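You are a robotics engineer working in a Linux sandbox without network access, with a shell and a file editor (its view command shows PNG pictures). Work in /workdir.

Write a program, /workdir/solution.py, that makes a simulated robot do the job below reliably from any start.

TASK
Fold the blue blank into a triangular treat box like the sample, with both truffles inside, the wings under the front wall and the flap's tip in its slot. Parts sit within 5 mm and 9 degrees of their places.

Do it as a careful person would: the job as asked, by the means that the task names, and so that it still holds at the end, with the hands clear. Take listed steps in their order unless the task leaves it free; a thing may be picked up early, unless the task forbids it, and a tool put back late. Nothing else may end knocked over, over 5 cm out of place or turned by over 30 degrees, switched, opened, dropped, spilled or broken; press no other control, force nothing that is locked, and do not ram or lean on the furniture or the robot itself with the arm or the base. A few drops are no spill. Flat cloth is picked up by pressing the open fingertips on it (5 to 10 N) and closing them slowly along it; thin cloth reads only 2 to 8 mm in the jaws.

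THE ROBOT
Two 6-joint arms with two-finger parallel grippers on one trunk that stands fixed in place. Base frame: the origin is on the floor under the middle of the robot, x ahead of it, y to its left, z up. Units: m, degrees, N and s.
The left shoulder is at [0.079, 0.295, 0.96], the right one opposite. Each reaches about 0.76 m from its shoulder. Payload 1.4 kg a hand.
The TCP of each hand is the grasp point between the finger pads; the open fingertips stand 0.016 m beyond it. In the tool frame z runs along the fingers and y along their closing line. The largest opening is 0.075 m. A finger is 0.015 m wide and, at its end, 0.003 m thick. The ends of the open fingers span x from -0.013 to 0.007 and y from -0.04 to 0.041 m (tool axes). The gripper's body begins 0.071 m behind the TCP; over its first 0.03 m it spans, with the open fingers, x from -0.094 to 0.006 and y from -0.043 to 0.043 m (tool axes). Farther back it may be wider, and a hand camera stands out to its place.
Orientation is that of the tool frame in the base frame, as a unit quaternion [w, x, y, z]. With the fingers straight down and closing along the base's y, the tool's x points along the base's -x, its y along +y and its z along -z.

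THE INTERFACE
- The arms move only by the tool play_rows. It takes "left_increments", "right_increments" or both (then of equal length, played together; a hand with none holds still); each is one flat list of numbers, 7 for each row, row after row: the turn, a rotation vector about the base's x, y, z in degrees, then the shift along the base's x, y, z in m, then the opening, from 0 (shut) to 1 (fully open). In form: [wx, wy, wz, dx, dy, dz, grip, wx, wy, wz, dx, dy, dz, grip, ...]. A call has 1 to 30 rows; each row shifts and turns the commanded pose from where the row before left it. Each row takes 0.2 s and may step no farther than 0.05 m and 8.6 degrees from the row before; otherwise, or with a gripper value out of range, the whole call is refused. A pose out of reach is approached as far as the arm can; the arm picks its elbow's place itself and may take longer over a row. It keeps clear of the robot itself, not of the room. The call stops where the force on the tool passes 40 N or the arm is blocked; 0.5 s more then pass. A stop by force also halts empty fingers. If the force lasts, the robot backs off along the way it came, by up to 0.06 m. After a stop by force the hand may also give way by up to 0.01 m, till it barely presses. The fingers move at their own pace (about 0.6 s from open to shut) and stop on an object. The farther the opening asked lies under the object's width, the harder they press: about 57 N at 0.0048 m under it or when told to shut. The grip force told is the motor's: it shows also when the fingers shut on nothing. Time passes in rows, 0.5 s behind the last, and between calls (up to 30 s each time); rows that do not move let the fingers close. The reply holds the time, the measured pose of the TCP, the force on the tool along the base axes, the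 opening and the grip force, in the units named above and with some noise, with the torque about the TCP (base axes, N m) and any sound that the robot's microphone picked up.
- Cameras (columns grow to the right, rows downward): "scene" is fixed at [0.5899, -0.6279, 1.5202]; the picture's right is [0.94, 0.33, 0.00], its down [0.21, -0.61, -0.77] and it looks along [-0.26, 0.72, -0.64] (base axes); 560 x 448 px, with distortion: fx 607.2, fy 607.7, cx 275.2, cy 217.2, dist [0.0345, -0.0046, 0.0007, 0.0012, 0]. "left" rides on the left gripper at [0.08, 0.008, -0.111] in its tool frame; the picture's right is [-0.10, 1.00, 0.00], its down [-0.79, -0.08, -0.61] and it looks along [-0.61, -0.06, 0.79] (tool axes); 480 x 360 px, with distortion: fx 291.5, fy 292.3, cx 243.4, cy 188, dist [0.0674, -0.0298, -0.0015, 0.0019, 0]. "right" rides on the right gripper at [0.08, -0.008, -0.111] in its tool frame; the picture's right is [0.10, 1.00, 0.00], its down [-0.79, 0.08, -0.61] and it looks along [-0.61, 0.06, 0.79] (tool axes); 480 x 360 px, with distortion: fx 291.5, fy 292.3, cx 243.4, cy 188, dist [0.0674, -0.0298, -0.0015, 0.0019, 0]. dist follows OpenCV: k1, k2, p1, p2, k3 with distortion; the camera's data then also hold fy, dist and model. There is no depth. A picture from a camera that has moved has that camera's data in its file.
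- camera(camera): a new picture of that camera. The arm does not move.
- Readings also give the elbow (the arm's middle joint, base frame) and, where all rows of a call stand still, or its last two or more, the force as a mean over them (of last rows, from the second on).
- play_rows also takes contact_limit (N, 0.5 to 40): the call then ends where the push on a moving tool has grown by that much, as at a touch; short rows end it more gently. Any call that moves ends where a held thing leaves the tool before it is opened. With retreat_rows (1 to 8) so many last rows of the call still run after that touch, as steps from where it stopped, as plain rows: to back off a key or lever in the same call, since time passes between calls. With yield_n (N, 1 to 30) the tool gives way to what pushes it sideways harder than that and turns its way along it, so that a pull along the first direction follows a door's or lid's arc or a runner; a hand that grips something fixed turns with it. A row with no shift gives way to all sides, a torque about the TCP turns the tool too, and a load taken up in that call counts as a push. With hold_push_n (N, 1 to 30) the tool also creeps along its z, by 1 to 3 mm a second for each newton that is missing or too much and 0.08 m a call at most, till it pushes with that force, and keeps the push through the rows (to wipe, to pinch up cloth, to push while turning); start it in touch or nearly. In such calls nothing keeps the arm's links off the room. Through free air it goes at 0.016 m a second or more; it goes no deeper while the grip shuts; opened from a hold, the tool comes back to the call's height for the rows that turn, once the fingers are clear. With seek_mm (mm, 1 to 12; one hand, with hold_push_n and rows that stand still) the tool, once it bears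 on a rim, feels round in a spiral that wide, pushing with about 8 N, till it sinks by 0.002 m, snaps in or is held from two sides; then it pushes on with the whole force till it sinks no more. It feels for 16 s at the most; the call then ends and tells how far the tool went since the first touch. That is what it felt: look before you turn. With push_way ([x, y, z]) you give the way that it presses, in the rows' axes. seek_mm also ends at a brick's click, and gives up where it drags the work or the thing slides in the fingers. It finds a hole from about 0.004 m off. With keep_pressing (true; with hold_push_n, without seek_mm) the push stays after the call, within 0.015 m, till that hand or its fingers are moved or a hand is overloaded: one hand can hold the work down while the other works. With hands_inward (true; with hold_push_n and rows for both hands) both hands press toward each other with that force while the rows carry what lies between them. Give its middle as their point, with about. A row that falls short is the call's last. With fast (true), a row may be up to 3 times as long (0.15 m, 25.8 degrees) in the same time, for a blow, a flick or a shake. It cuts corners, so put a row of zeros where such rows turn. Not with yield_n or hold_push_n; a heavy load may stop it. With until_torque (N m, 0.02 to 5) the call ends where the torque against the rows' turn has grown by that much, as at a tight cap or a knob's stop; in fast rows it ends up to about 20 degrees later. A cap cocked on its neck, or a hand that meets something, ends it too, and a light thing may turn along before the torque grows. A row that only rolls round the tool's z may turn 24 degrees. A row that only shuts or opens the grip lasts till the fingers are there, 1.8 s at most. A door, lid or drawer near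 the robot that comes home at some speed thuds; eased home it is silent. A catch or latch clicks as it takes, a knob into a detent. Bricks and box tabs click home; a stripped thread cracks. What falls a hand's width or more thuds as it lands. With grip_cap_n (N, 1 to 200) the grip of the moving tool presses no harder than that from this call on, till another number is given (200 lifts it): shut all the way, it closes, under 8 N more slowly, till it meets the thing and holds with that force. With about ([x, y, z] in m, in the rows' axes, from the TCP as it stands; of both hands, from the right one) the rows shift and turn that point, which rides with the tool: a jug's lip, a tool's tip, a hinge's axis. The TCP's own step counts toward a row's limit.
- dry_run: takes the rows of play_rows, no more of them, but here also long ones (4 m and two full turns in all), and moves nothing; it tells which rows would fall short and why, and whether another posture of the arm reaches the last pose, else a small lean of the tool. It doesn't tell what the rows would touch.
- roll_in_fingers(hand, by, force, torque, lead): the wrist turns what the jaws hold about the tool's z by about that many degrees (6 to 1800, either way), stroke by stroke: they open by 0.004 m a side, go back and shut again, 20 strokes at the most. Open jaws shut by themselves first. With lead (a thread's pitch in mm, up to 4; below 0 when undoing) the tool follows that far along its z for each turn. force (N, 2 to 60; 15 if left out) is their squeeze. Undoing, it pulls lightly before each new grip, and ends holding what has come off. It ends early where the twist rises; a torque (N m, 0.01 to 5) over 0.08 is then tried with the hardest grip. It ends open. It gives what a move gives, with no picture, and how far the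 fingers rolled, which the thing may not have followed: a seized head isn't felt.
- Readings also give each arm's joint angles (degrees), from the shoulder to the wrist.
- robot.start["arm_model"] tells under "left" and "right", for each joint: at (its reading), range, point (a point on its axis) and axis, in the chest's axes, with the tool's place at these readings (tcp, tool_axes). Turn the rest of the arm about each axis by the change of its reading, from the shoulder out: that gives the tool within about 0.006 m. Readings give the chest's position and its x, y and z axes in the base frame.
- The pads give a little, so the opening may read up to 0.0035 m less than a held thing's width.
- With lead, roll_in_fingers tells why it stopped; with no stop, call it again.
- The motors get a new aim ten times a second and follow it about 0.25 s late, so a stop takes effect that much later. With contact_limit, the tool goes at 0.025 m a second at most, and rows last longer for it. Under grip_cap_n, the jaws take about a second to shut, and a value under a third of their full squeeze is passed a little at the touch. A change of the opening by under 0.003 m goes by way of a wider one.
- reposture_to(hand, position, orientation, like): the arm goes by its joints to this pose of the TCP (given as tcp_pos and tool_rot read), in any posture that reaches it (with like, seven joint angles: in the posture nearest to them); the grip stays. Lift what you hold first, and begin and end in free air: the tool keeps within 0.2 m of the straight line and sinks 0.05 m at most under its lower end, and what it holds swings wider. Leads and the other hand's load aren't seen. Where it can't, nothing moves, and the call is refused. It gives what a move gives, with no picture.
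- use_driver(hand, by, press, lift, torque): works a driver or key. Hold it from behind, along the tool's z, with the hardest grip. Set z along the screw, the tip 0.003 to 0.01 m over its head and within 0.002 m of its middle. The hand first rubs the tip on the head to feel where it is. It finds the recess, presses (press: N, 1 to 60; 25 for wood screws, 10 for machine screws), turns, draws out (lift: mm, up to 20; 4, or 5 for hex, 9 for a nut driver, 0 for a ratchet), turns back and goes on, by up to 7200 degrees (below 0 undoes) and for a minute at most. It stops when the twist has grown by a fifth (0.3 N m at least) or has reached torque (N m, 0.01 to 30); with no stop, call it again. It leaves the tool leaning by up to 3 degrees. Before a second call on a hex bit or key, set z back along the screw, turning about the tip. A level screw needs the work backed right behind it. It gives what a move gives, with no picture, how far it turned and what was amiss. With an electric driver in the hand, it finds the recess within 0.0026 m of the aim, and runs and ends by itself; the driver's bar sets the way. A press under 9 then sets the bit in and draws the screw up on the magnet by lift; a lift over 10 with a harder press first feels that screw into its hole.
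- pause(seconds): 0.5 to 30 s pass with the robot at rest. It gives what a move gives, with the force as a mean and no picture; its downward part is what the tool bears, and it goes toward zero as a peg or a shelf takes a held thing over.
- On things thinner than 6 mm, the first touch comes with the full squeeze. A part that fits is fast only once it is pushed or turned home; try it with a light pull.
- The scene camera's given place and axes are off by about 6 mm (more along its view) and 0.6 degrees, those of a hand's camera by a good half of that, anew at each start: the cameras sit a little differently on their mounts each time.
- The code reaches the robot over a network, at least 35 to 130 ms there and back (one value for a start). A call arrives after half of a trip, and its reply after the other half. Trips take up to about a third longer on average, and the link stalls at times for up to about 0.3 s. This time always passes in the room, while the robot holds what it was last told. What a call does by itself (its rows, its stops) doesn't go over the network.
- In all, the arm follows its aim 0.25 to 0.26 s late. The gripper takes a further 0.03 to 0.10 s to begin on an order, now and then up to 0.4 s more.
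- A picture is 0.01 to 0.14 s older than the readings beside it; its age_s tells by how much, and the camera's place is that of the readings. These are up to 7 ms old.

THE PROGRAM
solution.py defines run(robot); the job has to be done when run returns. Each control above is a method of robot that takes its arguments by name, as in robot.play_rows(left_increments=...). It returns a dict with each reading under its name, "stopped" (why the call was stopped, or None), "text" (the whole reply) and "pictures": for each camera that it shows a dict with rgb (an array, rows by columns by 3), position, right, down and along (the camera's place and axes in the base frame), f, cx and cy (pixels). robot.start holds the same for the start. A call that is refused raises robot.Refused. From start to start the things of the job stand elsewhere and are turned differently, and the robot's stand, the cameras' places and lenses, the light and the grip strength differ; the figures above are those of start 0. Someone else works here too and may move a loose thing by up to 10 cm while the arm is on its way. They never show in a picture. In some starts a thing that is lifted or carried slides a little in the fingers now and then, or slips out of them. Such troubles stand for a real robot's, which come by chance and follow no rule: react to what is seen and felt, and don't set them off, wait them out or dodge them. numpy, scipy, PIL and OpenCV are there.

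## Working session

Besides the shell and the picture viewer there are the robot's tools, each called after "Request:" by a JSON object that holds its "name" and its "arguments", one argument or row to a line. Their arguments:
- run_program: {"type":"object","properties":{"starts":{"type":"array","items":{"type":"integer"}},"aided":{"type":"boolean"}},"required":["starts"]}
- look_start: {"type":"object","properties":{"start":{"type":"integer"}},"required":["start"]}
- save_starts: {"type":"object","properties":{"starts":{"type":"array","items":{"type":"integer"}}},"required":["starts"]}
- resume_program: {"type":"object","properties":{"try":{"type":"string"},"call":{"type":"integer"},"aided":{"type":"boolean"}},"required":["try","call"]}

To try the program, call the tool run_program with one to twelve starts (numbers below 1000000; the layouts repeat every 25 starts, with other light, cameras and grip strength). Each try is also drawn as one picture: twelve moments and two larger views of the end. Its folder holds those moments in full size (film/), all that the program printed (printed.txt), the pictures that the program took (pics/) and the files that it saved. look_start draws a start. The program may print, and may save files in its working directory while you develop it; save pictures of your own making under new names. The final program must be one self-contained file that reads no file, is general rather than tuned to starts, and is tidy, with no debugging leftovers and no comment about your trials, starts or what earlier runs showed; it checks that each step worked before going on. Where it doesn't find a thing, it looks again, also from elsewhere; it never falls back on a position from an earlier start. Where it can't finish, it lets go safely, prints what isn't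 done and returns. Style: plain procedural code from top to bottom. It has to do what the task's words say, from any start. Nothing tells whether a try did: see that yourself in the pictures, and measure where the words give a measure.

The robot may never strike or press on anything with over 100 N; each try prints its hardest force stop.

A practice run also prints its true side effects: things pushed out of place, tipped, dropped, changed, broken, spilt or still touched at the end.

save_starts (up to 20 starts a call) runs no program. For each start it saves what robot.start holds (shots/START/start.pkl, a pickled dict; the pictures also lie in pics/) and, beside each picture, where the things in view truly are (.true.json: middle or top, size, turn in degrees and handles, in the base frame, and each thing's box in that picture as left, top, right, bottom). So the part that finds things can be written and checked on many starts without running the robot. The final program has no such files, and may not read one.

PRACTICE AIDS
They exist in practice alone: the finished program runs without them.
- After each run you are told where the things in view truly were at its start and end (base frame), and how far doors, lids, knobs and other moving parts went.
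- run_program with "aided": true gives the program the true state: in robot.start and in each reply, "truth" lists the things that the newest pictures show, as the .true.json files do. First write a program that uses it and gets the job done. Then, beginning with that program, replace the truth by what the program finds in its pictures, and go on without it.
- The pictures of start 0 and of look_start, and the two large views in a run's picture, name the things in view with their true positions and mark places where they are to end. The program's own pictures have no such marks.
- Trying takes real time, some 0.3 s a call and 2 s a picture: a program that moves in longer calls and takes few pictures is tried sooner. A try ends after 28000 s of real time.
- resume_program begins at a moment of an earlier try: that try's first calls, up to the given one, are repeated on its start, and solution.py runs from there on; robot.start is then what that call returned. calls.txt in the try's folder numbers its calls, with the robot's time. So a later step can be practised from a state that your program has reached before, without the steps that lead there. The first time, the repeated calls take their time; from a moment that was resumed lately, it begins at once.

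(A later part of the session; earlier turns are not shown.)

Request:
{"name": "run_program", "arguments": {
  "starts": [138,139,140,141,142,143,144,145,146,147],
  "aided": true
}}

```text
start 138: the program ran to its end; ended at 891 s after 559 calls; force stops 1, the hardest at 40 N; side effects: none; picture: runs/098_start138/film.png
truly, at the start (base frame, m): blue box blank middle [0.461, 0.222, 0.751], turned 30.0 degrees; gold truffle middle [0.485, 0.013, 0.764], turned -92.0 degrees; gold truffle middle [0.483, -0.045, 0.764], turned -92.0 degrees; blue box blank left end middle [0.401, 0.188, 0.751], turned to 0.0 degrees (shut 90.0, open 0.0); ruler middle [0.47, -0.43, 0.751], turned -10.0 degrees; blue box blank back middle [0.426, 0.284, 0.751], turned to 0.0 degrees (shut 120.0, open 0.0); blue box blank left wing middle [0.402, 0.159, 0.751], turned to 0.0 degrees (shut 90.0, open 0.0); blue box blank flap middle [0.4, 0.33, 0.751], turned to 0.0 degrees (shut 120.0, open 0.0); blue box blank tip middle [0.384, 0.357, 0.751], turned to 0.0 degrees (shut 90.0, open 0.0); blue box blank front middle [0.495, 0.162, 0.751], turned to 0.0 degrees (shut 120.0, open 0.0); blue box blank right end middle [0.521, 0.257, 0.751], turned to 0.0 degrees (shut 90.0, open 0.0); blue box blank right wing middle [0.546, 0.24, 0.751], turned to 0.0 degrees (shut 90.0, open 0.0); truffle dish middle [0.484, -0.016, 0.754], turned -92.0 degrees; finished sample box middle [0.53, 0.526, 0.782], turned -83.0 degrees
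truly, at the end (base frame, m): blue box blank middle [0.446, 0.207, 0.751], turned -27.0 degrees; ruler middle [0.47, -0.43, 0.751], turned -10.0 degrees; blue box blank left end middle [0.402, 0.23, 0.77], turned to 92.3 degrees (shut 90.0, open 0.0); blue box blank back middle [0.453, 0.222, 0.782], turned to 120.5 degrees (shut 120.0, open 0.0); blue box blank flap middle [0.441, 0.198, 0.798], turned to 120.7 degrees (shut 120.0, open 0.0); finished sample box middle [0.53, 0.526, 0.782], turned -83.0 degrees; blue box blank front middle [0.438, 0.191, 0.78], turned to 120.3 degrees (shut 120.0, open 0.0); blue box blank right end middle [0.49, 0.185, 0.77], turned to 91.0 degrees (shut 90.0, open 0.0); kitchen scale tare button middle [0.654, -0.465, 0.769], slid to -0.0 (shut 0.0, open 0.002); long blue card offcut middle [0.661, 0.521, 0.75], its own corners [[0.635, 0.573, 0.75], [0.66, 0.482, 0.75], [0.686, 0.506, 0.75], [0.686, 0.506, 0.75]], 100% lying open; kitchen scale middle [0.74, -0.41, 0.759], turned -90.0 degrees
truly, parts that move: blue box blank left end turns from 90 (shut) to 0 (open) degrees: 0 at the start, 0 to 166.9 on the way, 92.3 at the end; blue box blank back turns from 120 (shut) to 0 (open) degrees: 0 at the start, 0 to 120.6 on the way, 120.5 at the end; blue box blank left wing turns from 90 (shut) to 0 (open) degrees: 0 at the start, -6.8 to 155.3 on the way, 88.4 at the end; blue box blank flap turns from 120 (shut) to 0 (open) degrees: 0 at the start, -4.5 to 120.7 on the way, 120.7 at the end; blue box blank tip turns from 90 (shut) to 0 (open) degrees: 0 at the start, 0 to 172 on the way, 97 at the end; blue box blank front turns from 120 (shut) to 0 (open) degrees: 0 at the start, 0 to 120.4 on the way, 120.3 at the end;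 blue box blank right end turns from 90 (shut) to 0 (open) degrees: 0 at the start, 0 to 167 on the way, 91 at the end; blue box blank right wing turns from 90 (shut) to 0 (open) degrees: 0 at the start, -6.9 to 155 on the way, 89.1 at the end
The box is shut with both truffles inside.

start 139: the program ran to its end; ended at 810 s after 490 calls; force stops 0; side effects: none; picture: runs/098_start139/film.png
truly, at the start (base frame, m): blue box blank middle [0.488, 0.209, 0.751], turned 36.0 degrees; gold truffle middle [0.467, 0.011, 0.764], turned -106.0 degrees; gold truffle middle [0.451, -0.045, 0.764], turned -106.0 degrees; blue box blank left end middle [0.432, 0.168, 0.751], turned to 0.0 degrees (shut 90.0, open 0.0); blue box blank back middle [0.446, 0.266, 0.751], turned to 0.0 degrees (shut 120.0, open 0.0); ruler middle [0.42, -0.43, 0.751], turned -10.0 degrees; blue box blank flap middle [0.415, 0.309, 0.751], turned to 0.0 degrees (shut 120.0, open 0.0); blue box blank left wing middle [0.437, 0.139, 0.751], turned to 0.0 degrees (shut 90.0, open 0.0); blue box blank tip middle [0.397, 0.335, 0.751], turned to 0.0 degrees (shut 90.0, open 0.0); blue box blank front middle [0.528, 0.153, 0.751], turned to 0.0 degrees (shut 120.0, open 0.0); blue box blank right end middle [0.544, 0.25, 0.751], turned to 0.0 degrees (shut 90.0, open 0.0); blue box blank right wing middle [0.57, 0.236, 0.751], turned to 0.0 degrees (shut 90.0, open 0.0); truffle dish middle [0.459, -0.017, 0.754], turned -106.0 degrees; kitchen scale tare button middle [0.604, -0.465, 0.769], slid to -0.0 (shut 0.0, open 0.002); base of the mint box middle [0.673, 0.243, 0.774], turned to -0.0 degrees (shut 0.0, open 19.0); right side of the mint box middle [0.677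, 0.208, 0.766], turned to 0.0 degrees (shut 0.0, open 19.0)
truly, at the end (base frame, m): blue box blank middle [0.477, 0.193, 0.751], turned -22.0 degrees; ruler middle [0.42, -0.43, 0.751], turned -10.0 degrees; finished sample box middle [0.443, 0.552, 0.782], turned -94.0 degrees; blue box blank left end middle [0.433, 0.212, 0.77], turned to 95.0 degrees (shut 90.0, open 0.0); blue box blank back middle [0.484, 0.209, 0.782], turned to 120.5 degrees (shut 120.0, open 0.0); blue box blank flap middle [0.474, 0.184, 0.798], turned to 120.8 degrees (shut 120.0, open 0.0); blue box blank front middle [0.471, 0.177, 0.78], turned to 120.4 degrees (shut 120.0, open 0.0); kitchen scale tare button middle [0.604, -0.465, 0.769], slid to -0.0 (shut 0.0, open 0.002); blue box blank right end middle [0.523, 0.175, 0.77], turned to 92.0 degrees (shut 90.0, open 0.0); blue card snippet middle [0.605, -0.195, 0.75], turned 40.0 degrees; kitchen scale middle [0.69, -0.41, 0.759], turned -90.0 degrees; taped front base flap of the blue box middle [0.699, 0.311, 0.77], turned to 0.1 degrees (shut 90.0, open 0.0); back base flap of the blue box middle [0.699, 0.344, 0.754], turned to -0.1 degrees (shut 90.0, open 0.0); left base tab of the blue box middle [0.725, 0.35, 0.767], turned to 90.2 degrees (shut 90.0, open 0.0); right side of the mint box middle [0.677, 0.208, 0.766], turned to 0.0 degrees (shut 0.0, open 19.0); blue card snippet middle [0.634, -0.17, 0.75], turned -70.0 degrees
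truly, parts that move: blue box blank left end turns from 90 (shut) to 0 (open) degrees: 0 at the start, 0 to 166.3 on the way, 95 at the end; blue box blank back turns from 120 (shut) to 0 (open) degrees: 0 at the start, 0 to 120.6 on the way, 120.5 at the end; blue box blank flap turns from 120 (shut) to 0 (open) degrees: 0 at the start, -7.3 to 121 on the way, 120.8 at the end; blue box blank left wing turns from 90 (shut) to 0 (open) degrees: 0 at the start, -3.6 to 154.9 on the way, 87.2 at the end; blue box blank tip turns from 90 (shut) to 0 (open) degrees: 0 at the start, 0 to 172 on the way, 97.5 at the end; blue box blank front turns from 120 (shut) to 0 (open) degrees: 0 at the start, 0 to 120.6 on the way, 120.4 at the end; blue box blank right end turns from 90 (shut) to 0 (open) degrees: 0 at the start, 0 to 167 on the way, 92 at the end; blue box blank right wing turns from 90 (shut) to 0 (open) degrees: 0 at the start, -7.3 to 139.1 on the way, 88.8 at the end
The box is shut with both truffles inside.

start 140: the program ran to its end; ended at 999 s after 600 calls; force stops 0; side effects: none; picture: runs/098_start140/film.png
truly, at the start (base frame, m): blue box blank middle [0.554, 0.16, 0.751], turned 37.0 degrees; gold truffle middle [0.533, -0.103, 0.764], turned -104.0 degrees; gold truffle middle [0.52, -0.159, 0.764], turned -104.0 degrees; blue box blank tip middle [0.459, 0.284, 0.751], turned to 0.0 degrees (shut 90.0, open 0.0); ruler middle [0.52, -0.53, 0.751], turned -10.0 degrees; blue box blank flap middle [0.478, 0.259, 0.751], turned to 0.0 degrees (shut 120.0, open 0.0); finished sample box middle [0.586, 0.443, 0.782], turned -67.0 degrees; blue box blank back middle [0.51, 0.217, 0.751], turned to 0.0 degrees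 (shut 120.0, open 0.0)
truly, at the end (base frame, m): blue box blank middle [0.498, 0.162, 0.751], turned -24.0 degrees; blue box blank left end middle [0.453, 0.183, 0.77], turned to 90.9 degrees (shut 90.0, open 0.0); finished sample box middle [0.586, 0.443, 0.782], turned -67.0 degrees; ruler middle [0.52, -0.53, 0.751], turned -10.0 degrees; blue box blank left wing middle [0.456, 0.162, 0.778], turned to 88.3 degrees (shut 90.0, open 0.0); blue box blank back middle [0.505, 0.177, 0.782], turned to 120.5 degrees (shut 120.0, open 0.0); blue box blank flap middle [0.494, 0.153, 0.798], turned to 120.2 degrees (shut 120.0, open 0.0); blue box blank front middle [0.491, 0.146, 0.78], turned to 119.6 degrees (shut 120.0, open 0.0); truffle dish middle [0.526, -0.131, 0.754], turned -104.0 degrees; long blue card offcut middle [0.711, 0.421, 0.75], its own corners [[0.685, 0.473, 0.75], [0.71, 0.383, 0.75], [0.736, 0.406, 0.75], [0.736, 0.406, 0.75]], 100% lying open; kitchen scale tare button middle [0.704, -0.565, 0.769], slid to -0.0 (shut 0.0, open 0.002)
truly, parts that move: blue box blank tip turns from 90 (shut) to 0 (open) degrees: 0 at the start, 0 to 172 on the way, 97.9 at the end; blue box blank flap turns from 120 (shut) to 0 (open) degrees: 0 at the start, 0 to 120.2 on the way, 120.2 at the end; blue box blank back turns from 120 (shut) to 0 (open) degrees: 0 at the start, 0 to 120.6 on the way, 120.5 at the end; kitchen scale tare button slides from 0 (shut) to 2 (open) mm: -0 at the start, -0 to -0 on the way, -0 at the end; strip of glue dots on the roll turns from 45 (shut) to -60 (open) degrees: -0 at the start, -0 to -0 on the way, -0 at the end; blue box blank right end turns from 90 (shut) to 0 (open) degrees: 0 at the start, 0 to 167.2 on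 the way, 92 at the end; blue box blank left end turns from 90 (shut) to 0 (open) degrees: 0 at the start, 0 to 165.8 on the way, 90.9 at the end; blue box blank right wing turns from 90 (shut) to 0 (open) degrees: 0 at the start, -7.5 to 156.2 on the way, 87.7 at the end
The box is shut with both truffles inside.

start 141: the program ran to its end; ended at 822 s after 505 calls; force stops 0; side effects: none; picture: runs/098_start141/film.png
truly, at the start (base frame, m): blue box blank middle [0.501, 0.081, 0.751], turned 1.0 degrees; gold truffle middle [0.47, -0.118, 0.764], turned 166.0 degrees; gold truffle middle [0.445, -0.159, 0.764], turned -98.0 degrees; blue box blank left end middle [0.431, 0.081, 0.751], turned to 0.0 degrees (shut 90.0, open 0.0); blue box blank left wing middle [0.419, 0.054, 0.751], turned to 0.0 degrees (shut 90.0, open 0.0); blue box blank back middle [0.5, 0.152, 0.751], turned to 0.0 degrees (shut 120.0, open 0.0); blue box blank flap middle [0.499, 0.205, 0.751], turned to 0.0 degrees (shut 120.0, open 0.0); blue box blank tip middle [0.498, 0.237, 0.751], turned to 0.0 degrees (shut 90.0, open 0.0); truffle dish middle [0.449, -0.13, 0.754], turned -98.0 degrees; blue box blank front middle [0.502, 0.012, 0.751], turned to 0.0 degrees (shut 120.0, open 0.0); blue box blank right end middle [0.57, 0.083, 0.751], turned to 0.0 degrees (shut 90.0, open 0.0); blue box blank right wing middle [0.583, 0.056, 0.751], turned to 0.0 degrees (shut 90.0, open 0.0); finished sample box middle [0.511, 0.407, 0.782], turned -74.0 degrees
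truly, at the end (base frame, m): blue box blank middle [0.468, 0.07, 0.751], turned -27.0 degrees; finished sample box middle [0.511, 0.407, 0.782], turned -74.0 degrees; ruler middle [0.47, -0.58, 0.751], turned -10.0 degrees; blue box blank left end middle [0.425, 0.092, 0.77], turned to 93.2 degrees (shut 90.0, open 0.0); long blue card offcut middle [0.661, 0.371, 0.75], its own corners [[0.635, 0.423, 0.75], [0.66, 0.332, 0.75], [0.686, 0.356, 0.75], [0.686, 0.356, 0.75]], 100% lying open; truffle dish middle [0.454, -0.129, 0.754], turned -100.0 degrees; blue box blank back middle [0.476, 0.084, 0.782], turned to 120.3 degrees (shut 120.0, open 0.0); blue box blank flap middle [0.464, 0.061, 0.798], turned to 120.8 degrees (shut 120.0, open 0.0); blue box blank front middle [0.46, 0.054, 0.78], turned to 120.4 degrees (shut 120.0, open 0.0); blue box blank right end middle [0.512, 0.047, 0.77], turned to 93.2 degrees (shut 90.0, open 0.0); kitchen scale tare button middle [0.654, -0.615, 0.769], slid to -0.0 (shut 0.0, open 0.002)
truly, parts that move: blue box blank left end turns from 90 (shut) to 0 (open) degrees: 0 at the start, 0 to 166.4 on the way, 93.2 at the end; blue box blank left wing turns from 90 (shut) to 0 (open) degrees: 0 at the start, -4.3 to 148.4 on the way, 88.2 at the end; blue box blank back turns from 120 (shut) to 0 (open) degrees: 0 at the start, 0 to 120.6 on the way, 120.3 at the end; blue box blank flap turns from 120 (shut) to 0 (open) degrees: 0 at the start, -8.1 to 120.8 on the way, 120.8 at the end; blue box blank tip turns from 90 (shut) to 0 (open) degrees: 0 at the start, 0 to 172 on the way, 93 at the end; blue box blank front turns from 120 (shut) to 0 (open) degrees: 0 at the start, -0.1 to 120.4 on the way, 120.4 at the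 end; blue box blank right end turns from 90 (shut) to 0 (open) degrees: 0 at the start, 0 to 166.6 on the way, 93.2 at the end; blue box blank right wing turns from 90 (shut) to 0 (open) degrees: 0 at the start, -5.1 to 148 on the way, 88.2 at the end
The box is shut with both truffles inside.

start 142: the program ran to its end; ended at 973 s after 572 calls; force stops 0; side effects: none; picture: runs/098_start142/film.png
truly, at the start (base frame, m): blue box blank middle [0.421, 0.11, 0.751], turned 6.0 degrees; gold truffle middle [0.416, -0.143, 0.764], turned -86.0 degrees; gold truffle middle [0.423, -0.214, 0.764], turned -85.0 degrees; blue box blank left wing middle [0.342, 0.076, 0.751], turned to 0.0 degrees (shut 90.0, open 0.0); blue box blank left end middle [0.352, 0.104, 0.751], turned to 0.0 degrees (shut 90.0, open 0.0); blue box blank front middle [0.428, 0.042, 0.751], turned to 0.0 degrees (shut 120.0, open 0.0); blue box blank back middle [0.414, 0.181, 0.751], turned to 0.0 degrees (shut 120.0, open 0.0); blue box blank flap middle [0.408, 0.234, 0.751], turned to 0.0 degrees (shut 120.0, open 0.0); blue box blank right end middle [0.49, 0.118, 0.751], turned to 0.0 degrees (shut 90.0, open 0.0); blue box blank right wing middle [0.506, 0.093, 0.751], turned to 0.0 degrees (shut 90.0, open 0.0); blue box blank tip middle [0.405, 0.265, 0.751], turned to 0.0 degrees (shut 90.0, open 0.0); ruler middle [0.42, -0.58, 0.751], turned -10.0 degrees; finished sample box middle [0.474, 0.365, 0.782], turned -92.0 degrees; truffle dish middle [0.42, -0.185, 0.754], turned -85.0 degrees; base of the mint box middle [0.673, 0.093, 0.774], turned to -0.0 degrees (shut 0.0, open 19.0); right side of the mint box middle [0.677, 0.058, 0.766],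 turned to 0.0 degrees (shut 0.0, open 19.0)
truly, at the end (base frame, m): finished sample box middle [0.474, 0.365, 0.782], turned -92.0 degrees; ruler middle [0.42, -0.58, 0.751], turned -10.0 degrees; blue box blank left end middle [0.379, 0.157, 0.77], turned to 94.6 degrees (shut 90.0, open 0.0); truffle dish middle [0.42, -0.185, 0.754], turned -85.0 degrees; blue box blank back middle [0.43, 0.149, 0.782], turned to 120.6 degrees (shut 120.0, open 0.0); blue box blank flap middle [0.418, 0.126, 0.798], turned to 120.8 degrees (shut 120.0, open 0.0); long blue card offcut middle [0.611, 0.371, 0.75], its own corners [[0.585, 0.423, 0.75], [0.61, 0.332, 0.75], [0.636, 0.356, 0.75], [0.636, 0.356, 0.75]], 100% lying open; blue box blank front middle [0.414, 0.119, 0.78], turned to 120.4 degrees (shut 120.0, open 0.0); blue box blank tip middle [0.411, 0.112, 0.771], turned to -4.3 degrees (shut 90.0, open 0.0); blue box blank right end middle [0.466, 0.113, 0.77], turned to 92.9 degrees (shut 90.0, open 0.0); kitchen scale tare button middle [0.604, -0.615, 0.769], slid to -0.0 (shut 0.0, open 0.002); kitchen scale middle [0.69, -0.56, 0.759], turned -90.0 degrees
truly, parts that move: blue box blank left wing turns from 90 (shut) to 0 (open) degrees: 0 at the start, -3.1 to 153 on the way, 87.4 at the end; blue box blank left end turns from 90 (shut) to 0 (open) degrees: 0 at the start, 0 to 166.1 on the way, 94.6 at the end; blue box blank front turns from 120 (shut) to 0 (open) degrees: 0 at the start, 0 to 121.7 on the way, 120.4 at the end; blue box blank back turns from 120 (shut) to 0 (open) degrees: 0 at the start, 0 to 124.5 on the way, 120.6 at the end; blue box blank flap turns from 120 (shut) to 0 (open) degrees: 0 at the start, -8.6 to 120.9 on the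 way, 120.8 at the end; blue box blank right end turns from 90 (shut) to 0 (open) degrees: 0 at the start, 0 to 166.5 on the way, 92.9 at the end; blue box blank right wing turns from 90 (shut) to 0 (open) degrees: 0 at the start, -4.9 to 152.2 on the way, 88.4 at the end; blue box blank tip turns from 90 (shut) to 0 (open) degrees: 0 at the start, -4.3 to 172 on the way, -4.3 at the end
The box is shut with both truffles inside.

start 143: the program ran to its end; ended at 904 s after 544 calls; force stops 0; side effects: none; picture: runs/098_start143/film.png
truly, at the start (base frame, m): blue box blank middle [0.523, 0.042, 0.751], turned 5.0 degrees; gold truffle middle [0.515, -0.201, 0.764], turned -98.0 degrees; gold truffle middle [0.496, -0.293, 0.764], turned 64.0 degrees; truffle dish middle [0.506, -0.25, 0.754], turned -109.0 degrees; finished sample box middle [0.553, 0.325, 0.782], turned -58.0 degrees; blue box blank tip middle [0.509, 0.197, 0.751], turned to 0.0 degrees (shut 90.0, open 0.0); blue box blank left wing middle [0.444, 0.008, 0.751], turned to 0.0 degrees (shut 90.0, open 0.0); blue box blank front middle [0.53, -0.027, 0.751], turned to 0.0 degrees (shut 120.0, open 0.0); blue box blank flap middle [0.512, 0.165, 0.751], turned to 0.0 degrees (shut 120.0, open 0.0); blue box blank left end middle [0.454, 0.036, 0.751], turned to 0.0 degrees (shut 90.0, open 0.0); blue box blank back middle [0.517, 0.113, 0.751], turned to 0.0 degrees (shut 120.0, open 0.0); long blue card offcut middle [0.661, 0.321, 0.75], its own corners [[0.635, 0.373, 0.75], [0.66, 0.283, 0.75], [0.686, 0.306, 0.75], [0.686, 0.306, 0.75]], 100% lying open
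truly, at the end (base frame, m): blue box blank middle [0.497, 0.048, 0.751], turned -38.0 degrees; finished sample box middle [0.553, 0.325, 0.782], turned -58.0 degrees; truffle dish middle [0.506, -0.25, 0.754], turned -109.0 degrees; ruler middle [0.47, -0.63, 0.751], turned -10.0 degrees; blue box blank left end middle [0.458, 0.078, 0.77], turned to 92.0 degrees (shut 90.0, open 0.0); blue box blank back middle [0.507, 0.061, 0.782], turned to 120.5 degrees (shut 120.0, open 0.0); blue box blank flap middle [0.491, 0.04, 0.798], turned to 120.8 degrees (shut 120.0, open 0.0); blue box blank front middle [0.486, 0.034, 0.78], turned to 120.4 degrees (shut 120.0, open 0.0); kitchen scale tare button middle [0.654, -0.665, 0.769], slid to -0.0 (shut 0.0, open 0.002); strip of glue dots on the roll middle [0.752, -0.39, 0.763], turned to -0.0 degrees (shut 45.0, open -60.0)
truly, parts that move: blue box blank tip turns from 90 (shut) to 0 (open) degrees: 0 at the start, 0 to 172 on the way, 97.7 at the end; blue box blank left wing turns from 90 (shut) to 0 (open) degrees: 0 at the start, -7.3 to 156.1 on the way, 88.8 at the end; blue box blank front turns from 120 (shut) to 0 (open) degrees: 0 at the start, 0 to 120.5 on the way, 120.4 at the end; blue box blank flap turns from 120 (shut) to 0 (open) degrees: 0 at the start, -1.5 to 120.9 on the way, 120.8 at the end; blue box blank left end turns from 90 (shut) to 0 (open) degrees: 0 at the start, 0 to 167.1 on the way, 92 at the end; blue box blank back turns from 120 (shut) to 0 (open) degrees: 0 at the start, 0 to 120.6 on the way, 120.5 at the end; strip of glue dots on the roll turns from 45 (shut) to -60 (open) degrees: -0 at the start, -0 to -0 on the way, -0 at the end; blue box blank right wing turns from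 90 (shut) to 0 (open) degrees: 0 at the start, -8.1 to 155.1 on the way, 88.4 at the end
The box is shut with both truffles inside.

start 144: the program ran to its end; ended at 814 s after 497 calls; force stops 0; side effects: none; picture: runs/098_start144/film.png
truly, at the start (base frame, m): blue box blank middle [0.496, 0.051, 0.751], turned -17.0 degrees; gold truffle middle [0.51, -0.156, 0.764], turned -83.0 degrees; gold truffle middle [0.505, -0.204, 0.764], turned -127.0 degrees; blue box blank left wing middle [0.409, 0.051, 0.751], turned to 0.0 degrees (shut 90.0, open 0.0); blue box blank left end middle [0.43, 0.072, 0.751], turned to 0.0 degrees (shut 90.0, open 0.0); ruler middle [0.47, -0.58, 0.751], turned -10.0 degrees; blue box blank front middle [0.475, -0.015, 0.751], turned to 0.0 degrees (shut 120.0, open 0.0); blue box blank back middle [0.517, 0.119, 0.751], turned to 0.0 degrees (shut 120.0, open 0.0); blue box blank flap middle [0.532, 0.17, 0.751], turned to 0.0 degrees (shut 120.0, open 0.0); blue box blank tip middle [0.542, 0.2, 0.751], turned to 0.0 degrees (shut 90.0, open 0.0); blue box blank right end middle [0.562, 0.031, 0.751], turned to 0.0 degrees (shut 90.0, open 0.0); blue box blank right wing middle [0.566, 0.002, 0.751], turned to 0.0 degrees (shut 90.0, open 0.0); finished sample box middle [0.491, 0.404, 0.782], turned -68.0 degrees; truffle dish middle [0.513, -0.184, 0.754], turned -83.0 degrees; kitchen scale tare button middle [0.654, -0.615, 0.769], slid to -0.0 (shut 0.0, open 0.002)
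truly, at the end (base frame, m): blue box blank middle [0.475, 0.043, 0.751], turned -22.0 degrees; ruler middle [0.47, -0.58, 0.751], turned -10.0 degrees; truffle dish middle [0.513, -0.185, 0.754], turned -83.0 degrees; blue card snippet middle [0.659, -0.389, 0.75], turned 160.0 degrees; blue card snippet middle [0.686, -0.366, 0.75], turned -125.0 degrees; blue box blank left end middle [0.43, 0.062, 0.77], turned to 94.2 degrees (shut 90.0, open 0.0); blue box blank back middle [0.481, 0.059, 0.782], turned to 120.6 degrees (shut 120.0, open 0.0); kitchen scale tare button middle [0.654, -0.615, 0.769], slid to -0.0 (shut 0.0, open 0.002); blue box blank flap middle [0.471, 0.033, 0.798], turned to 117.5 degrees (shut 120.0, open 0.0); blue box blank front middle [0.468, 0.026, 0.78], turned to 119.3 degrees (shut 120.0, open 0.0)
truly, parts that move: blue box blank left wing turns from 90 (shut) to 0 (open) degrees: 0 at the start, -7.4 to 154.3 on the way, 86.4 at the end; blue box blank left end turns from 90 (shut) to 0 (open) degrees: 0 at the start, 0 to 167.1 on the way, 94.2 at the end; blue box blank front turns from 120 (shut) to 0 (open) degrees: 0 at the start, 0 to 120.4 on the way, 119.3 at the end; blue box blank back turns from 120 (shut) to 0 (open) degrees: 0 at the start, 0 to 120.6 on the way, 120.6 at the end; blue box blank flap turns from 120 (shut) to 0 (open) degrees: 0 at the start, -4.1 to 117.5 on the way, 117.5 at the end; blue box blank tip turns from 90 (shut) to 0 (open) degrees: 0 at the start, 0 to 172 on the way, 98.1 at the end; blue box blank right end turns from 90 (shut) to 0 (open) degrees: 0 at the start, 0 to 166.9 on the way, 92.1 at the end; blue box blank right wing turns from 90 (shut) to 0 (open) degrees: 0 at the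 start, -6.2 to 154.4 on the way, 87.5 at the end
The box is shut with both truffles inside.

start 145: the program ran to its end; ended at 1023 s after 605 calls; force stops 0; side effects: none; picture: runs/098_start145/film.png
truly, at the start (base frame, m): blue box blank middle [0.555, 0.146, 0.751], turned 6.0 degrees; gold truffle middle [0.469, -0.09, 0.764], turned -86.0 degrees; gold truffle middle [0.473, -0.148, 0.764], turned -86.0 degrees; blue box blank left end middle [0.486, 0.139, 0.751], turned to 0.0 degrees (shut 90.0, open 0.0); blue box blank left wing middle [0.475, 0.112, 0.751], turned to 0.0 degrees (shut 90.0, open 0.0); blue box blank back middle [0.548, 0.217, 0.751], turned to 0.0 degrees (shut 120.0, open 0.0); ruler middle [0.47, -0.53, 0.751], turned -10.0 degrees; blue box blank flap middle [0.543, 0.27, 0.751], turned to 0.0 degrees (shut 120.0, open 0.0); blue box blank tip middle [0.54, 0.301, 0.751], turned to 0.0 degrees (shut 90.0, open 0.0); blue box blank front middle [0.562, 0.077, 0.751], turned to 0.0 degrees (shut 120.0, open 0.0); blue box blank right end middle [0.624, 0.153, 0.751], turned to 0.0 degrees (shut 90.0, open 0.0); blue box blank right wing middle [0.639, 0.128, 0.751], turned to 0.0 degrees (shut 90.0, open 0.0); finished sample box middle [0.584, 0.413, 0.782], turned -90.0 degrees; truffle dish middle [0.471, -0.119, 0.754], turned -86.0 degrees; base of the mint box middle [0.723, 0.143, 0.774], turned to -0.0 degrees (shut 0.0, open 19.0); right side of the mint box middle [0.727, 0.108, 0.766], turned to 0.0 degrees (shut 0.0, open 19.0)
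truly, at the end (base frame, m): blue box blank middle [0.499, 0.148, 0.751], turned -28.0 degrees; ruler middle [0.47, -0.53, 0.751], turned -10.0 degrees; finished sample box middle [0.584, 0.413, 0.782], turned -90.0 degrees; blue box blank left end middle [0.456, 0.171, 0.77], turned to 93.2 degrees (shut 90.0, open 0.0); blue box blank back middle [0.507, 0.163, 0.782], turned to 120.6 degrees (shut 120.0, open 0.0); blue box blank flap middle [0.495, 0.139, 0.798], turned to 120.4 degrees (shut 120.0, open 0.0); blue box blank front middle [0.491, 0.132, 0.78], turned to 119.9 degrees (shut 120.0, open 0.0); truffle dish middle [0.471, -0.119, 0.754], turned -86.0 degrees; long blue card offcut middle [0.661, 0.421, 0.75], its own corners [[0.635, 0.473, 0.75], [0.66, 0.382, 0.75], [0.686, 0.406, 0.75], [0.686, 0.406, 0.75]], 100% lying open; blue box blank right end middle [0.543, 0.125, 0.77], turned to 91.9 degrees (shut 90.0, open 0.0); kitchen scale tare button middle [0.654, -0.565, 0.769], slid to -0.0 (shut 0.0, open 0.002)
truly, parts that move: blue box blank left end turns from 90 (shut) to 0 (open) degrees: 0 at the start, 0 to 165.9 on the way, 93.2 at the end; blue box blank left wing turns from 90 (shut) to 0 (open) degrees: 0 at the start, -2 to 155.6 on the way, 87.2 at the end; blue box blank back turns from 120 (shut) to 0 (open) degrees: 0 at the start, -0.1 to 120.6 on the way, 120.6 at the end; blue box blank flap turns from 120 (shut) to 0 (open) degrees: 0 at the start, -5.9 to 120.4 on the way, 120.4 at the end; blue box blank tip turns from 90 (shut) to 0 (open) degrees: 0 at the start, 0 to 172 on the way, 96.9 at the end; blue box blank front turns from 120 (shut) to 0 (open) degrees: 0 at the start, 0 to 120.4 on the way, 119.9 at the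 end; blue box blank right end turns from 90 (shut) to 0 (open) degrees: 0 at the start, 0 to 166.5 on the way, 91.9 at the end; blue box blank right wing turns from 90 (shut) to 0 (open) degrees: 0 at the start, -4.2 to 156.7 on the way, 87.9 at the end
The box is shut with both truffles inside.

start 146: the program ran to its end; ended at 1093 s after 641 calls; force stops 0; side effects: none; picture: runs/098_start146/film.png
truly, at the start (base frame, m): blue box blank middle [0.474, 0.194, 0.751], turned 12.0 degrees; gold truffle middle [0.445, -0.05, 0.764], turned -36.0 degrees; gold truffle middle [0.449, -0.126, 0.764], turned -93.0 degrees; blue box blank left wing middle [0.399, 0.152, 0.751], turned to 0.0 degrees (shut 90.0, open 0.0); blue box blank left end middle [0.406, 0.18, 0.751], turned to 0.0 degrees (shut 90.0, open 0.0); ruler middle [0.42, -0.48, 0.751], turned -10.0 degrees; blue box blank back middle [0.459, 0.264, 0.751], turned to 0.0 degrees (shut 120.0, open 0.0); blue box blank front middle [0.488, 0.127, 0.751], turned to 0.0 degrees (shut 120.0, open 0.0); blue box blank flap middle [0.448, 0.316, 0.751], turned to 0.0 degrees (shut 120.0, open 0.0); blue box blank tip middle [0.442, 0.346, 0.751], turned to 0.0 degrees (shut 90.0, open 0.0); blue box blank right end middle [0.542, 0.209, 0.751], turned to 0.0 degrees (shut 90.0, open 0.0); blue box blank right wing middle [0.56, 0.185, 0.751], turned to 0.0 degrees (shut 90.0, open 0.0); kitchen scale tare button middle [0.604, -0.515, 0.769], slid to -0.0 (shut 0.0, open 0.002); truffle dish middle [0.451, -0.097, 0.754], turned -93.0 degrees
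truly, at the end (base frame, m): blue box blank middle [0.448, 0.166, 0.751], turned -18.0 degrees; ruler middle [0.42, -0.48, 0.751], turned -10.0 degrees; finished sample box middle [0.529, 0.477, 0.782], turned -110.0 degrees; blue box blank left end middle [0.402, 0.182, 0.77], turned to 93.6 degrees (shut 90.0, open 0.0); blue box blank back middle [0.453, 0.182, 0.782], turned to 120.5 degrees (shut 120.0, open 0.0); blue box blank flap middle [0.445, 0.157, 0.798], turned to 120.8 degrees (shut 120.0, open 0.0); blue box blank front middle [0.442, 0.15, 0.78], turned to 120.4 degrees (shut 120.0, open 0.0); kitchen scale tare button middle [0.604, -0.515, 0.769], slid to -0.0 (shut 0.0, open 0.002); blue box blank right end middle [0.495, 0.151, 0.77], turned to 90.7 degrees (shut 90.0, open 0.0); kitchen scale middle [0.69, -0.46, 0.759], turned -90.0 degrees; blue card snippet middle [0.634, -0.22, 0.75], turned -70.0 degrees; truffle dish middle [0.45, -0.097, 0.754], turned -93.0 degrees; back base flap of the blue box middle [0.699, 0.294, 0.754], turned to -0.1 degrees (shut 90.0, open 0.0); taped front base flap of the blue box middle [0.699, 0.261, 0.77], turned to 0.1 degrees (shut 90.0, open 0.0); base of the mint box middle [0.673, 0.193, 0.774], turned to -0.0 degrees (shut 0.0, open 19.0); left base tab of the blue box middle [0.725, 0.3, 0.767], turned to 90.2 degrees (shut 90.0, open 0.0)
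truly, parts that move: blue box blank left wing turns from 90 (shut) to 0 (open) degrees: 0 at the start, -0.2 to 156.2 on the way, 87.9 at the end; blue box blank left end turns from 90 (shut) to 0 (open) degrees: 0 at the start, 0 to 165.4 on the way, 93.6 at the end; blue box blank back turns from 120 (shut) to 0 (open) degrees: 0 at the start, 0 to 120.5 on the way, 120.5 at the end; blue box blank front turns from 120 (shut) to 0 (open) degrees: 0 at the start, 0 to 120.4 on the way, 120.4 at the end; blue box blank flap turns from 120 (shut) to 0 (open) degrees: 0 at the start, -7.8 to 120.8 on the way, 120.8 at the end; blue box blank tip turns from 90 (shut) to 0 (open) degrees: 0 at the start, 0 to 172 on the way, 92.6 at the end; blue box blank right end turns from 90 (shut) to 0 (open) degrees: 0 at the start, 0 to 166.5 on the way, 90.7 at the end; blue box blank right wing turns from 90 (shut) to 0 (open) degrees: 0 at the start, -4.9 to 154.1 on the way, 89.5 at the end
The box is shut with both truffles inside.

start 147: the program ran to its end; ended at 773 s after 485 calls; force stops 0; side effects: none; picture: runs/098_start147/film.png
truly, at the start (base frame, m): blue box blank middle [0.48, 0.201, 0.751], turned -25.0 degrees; gold truffle middle [0.503, -0.043, 0.764], turned -109.0 degrees; gold truffle middle [0.506, -0.092, 0.764], turned 47.0 degrees; ruler middle [0.47, -0.48, 0.751], turned -10.0 degrees; finished sample box middle [0.501, 0.5, 0.782], turned -94.0 degrees; blue box blank tip middle [0.545, 0.343, 0.751], turned to 0.0 degrees (shut 90.0, open 0.0); blue box blank flap middle [0.532, 0.314, 0.751], turned to 0.0 degrees (shut 120.0, open 0.0); blue box blank left end middle [0.417, 0.23, 0.751], turned to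 0.0 degrees (shut 90.0, open 0.0); blue box blank left wing middle [0.394, 0.211, 0.751], turned to 0.0 degrees (shut 90.0, open 0.0); blue box blank back middle [0.51, 0.266, 0.751], turned to 0.0 degrees (shut 120.0, open 0.0); kitchen scale tare button middle [0.654, -0.515, 0.769], slid to -0.0 (shut 0.0, open 0.002); long blue card offcut middle [0.661, 0.471, 0.75], its own corners [[0.635, 0.523, 0.75], [0.66, 0.432, 0.75], [0.686, 0.456, 0.75], [0.686, 0.456, 0.75]], 100% lying open
truly, at the end (base frame, m): blue box blank middle [0.455, 0.175, 0.751], turned -22.0 degrees; ruler middle [0.47, -0.48, 0.751], turned -10.0 degrees; finished sample box middle [0.501, 0.5, 0.782], turned -94.0 degrees; blue box blank left end middle [0.41, 0.194, 0.77], turned to 93.0 degrees (shut 90.0, open 0.0); blue box blank back middle [0.461, 0.191, 0.782], turned to 120.5 degrees (shut 120.0, open 0.0); blue box blank flap middle [0.451, 0.166, 0.798], turned to 120.2 degrees (shut 120.0, open 0.0); blue box blank front middle [0.448, 0.159, 0.78], turned to 119.6 degrees (shut 120.0, open 0.0); blue box blank right end middle [0.501, 0.157, 0.77], turned to 92.3 degrees (shut 90.0, open 0.0); kitchen scale tare button middle [0.654, -0.515, 0.769], slid to -0.0 (shut 0.0, open 0.002); truffle dish middle [0.493, -0.07, 0.754], turned -109.0 degrees
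truly, parts that move: blue box blank tip turns from 90 (shut) to 0 (open) degrees: 0 at the start, 0 to 172 on the way, 92.8 at the end; blue box blank flap turns from 120 (shut) to 0 (open) degrees: 0 at the start, -5 to 120.2 on the way, 120.2 at the end; blue box blank left end turns from 90 (shut) to 0 (open) degrees: 0 at the start, 0 to 167.2 on the way, 93 at the end; blue box blank left wing turns from 90 (shut) to 0 (open) degrees: 0 at the start, -7.5 to 155.8 on the way, 87.2 at the end; blue box blank back turns from 120 (shut) to 0 (open) degrees: 0 at the start, 0 to 120.6 on the way, 120.5 at the end; kitchen scale tare button slides from 0 (shut) to 2 (open) mm: -0 at the start, -0 to -0 on the way, -0 at the end; strip of glue dots on the roll turns from 45 (shut) to -60 (open) degrees: -0 at the start, -0 to -0 on the way, -0 at the end; blue box blank right end turns from 90 (shut) to 0 (open) degrees: 0 at the start, 0 to 167.3 on the way, 92.3 at the end
The box is shut with both truffles inside.
```

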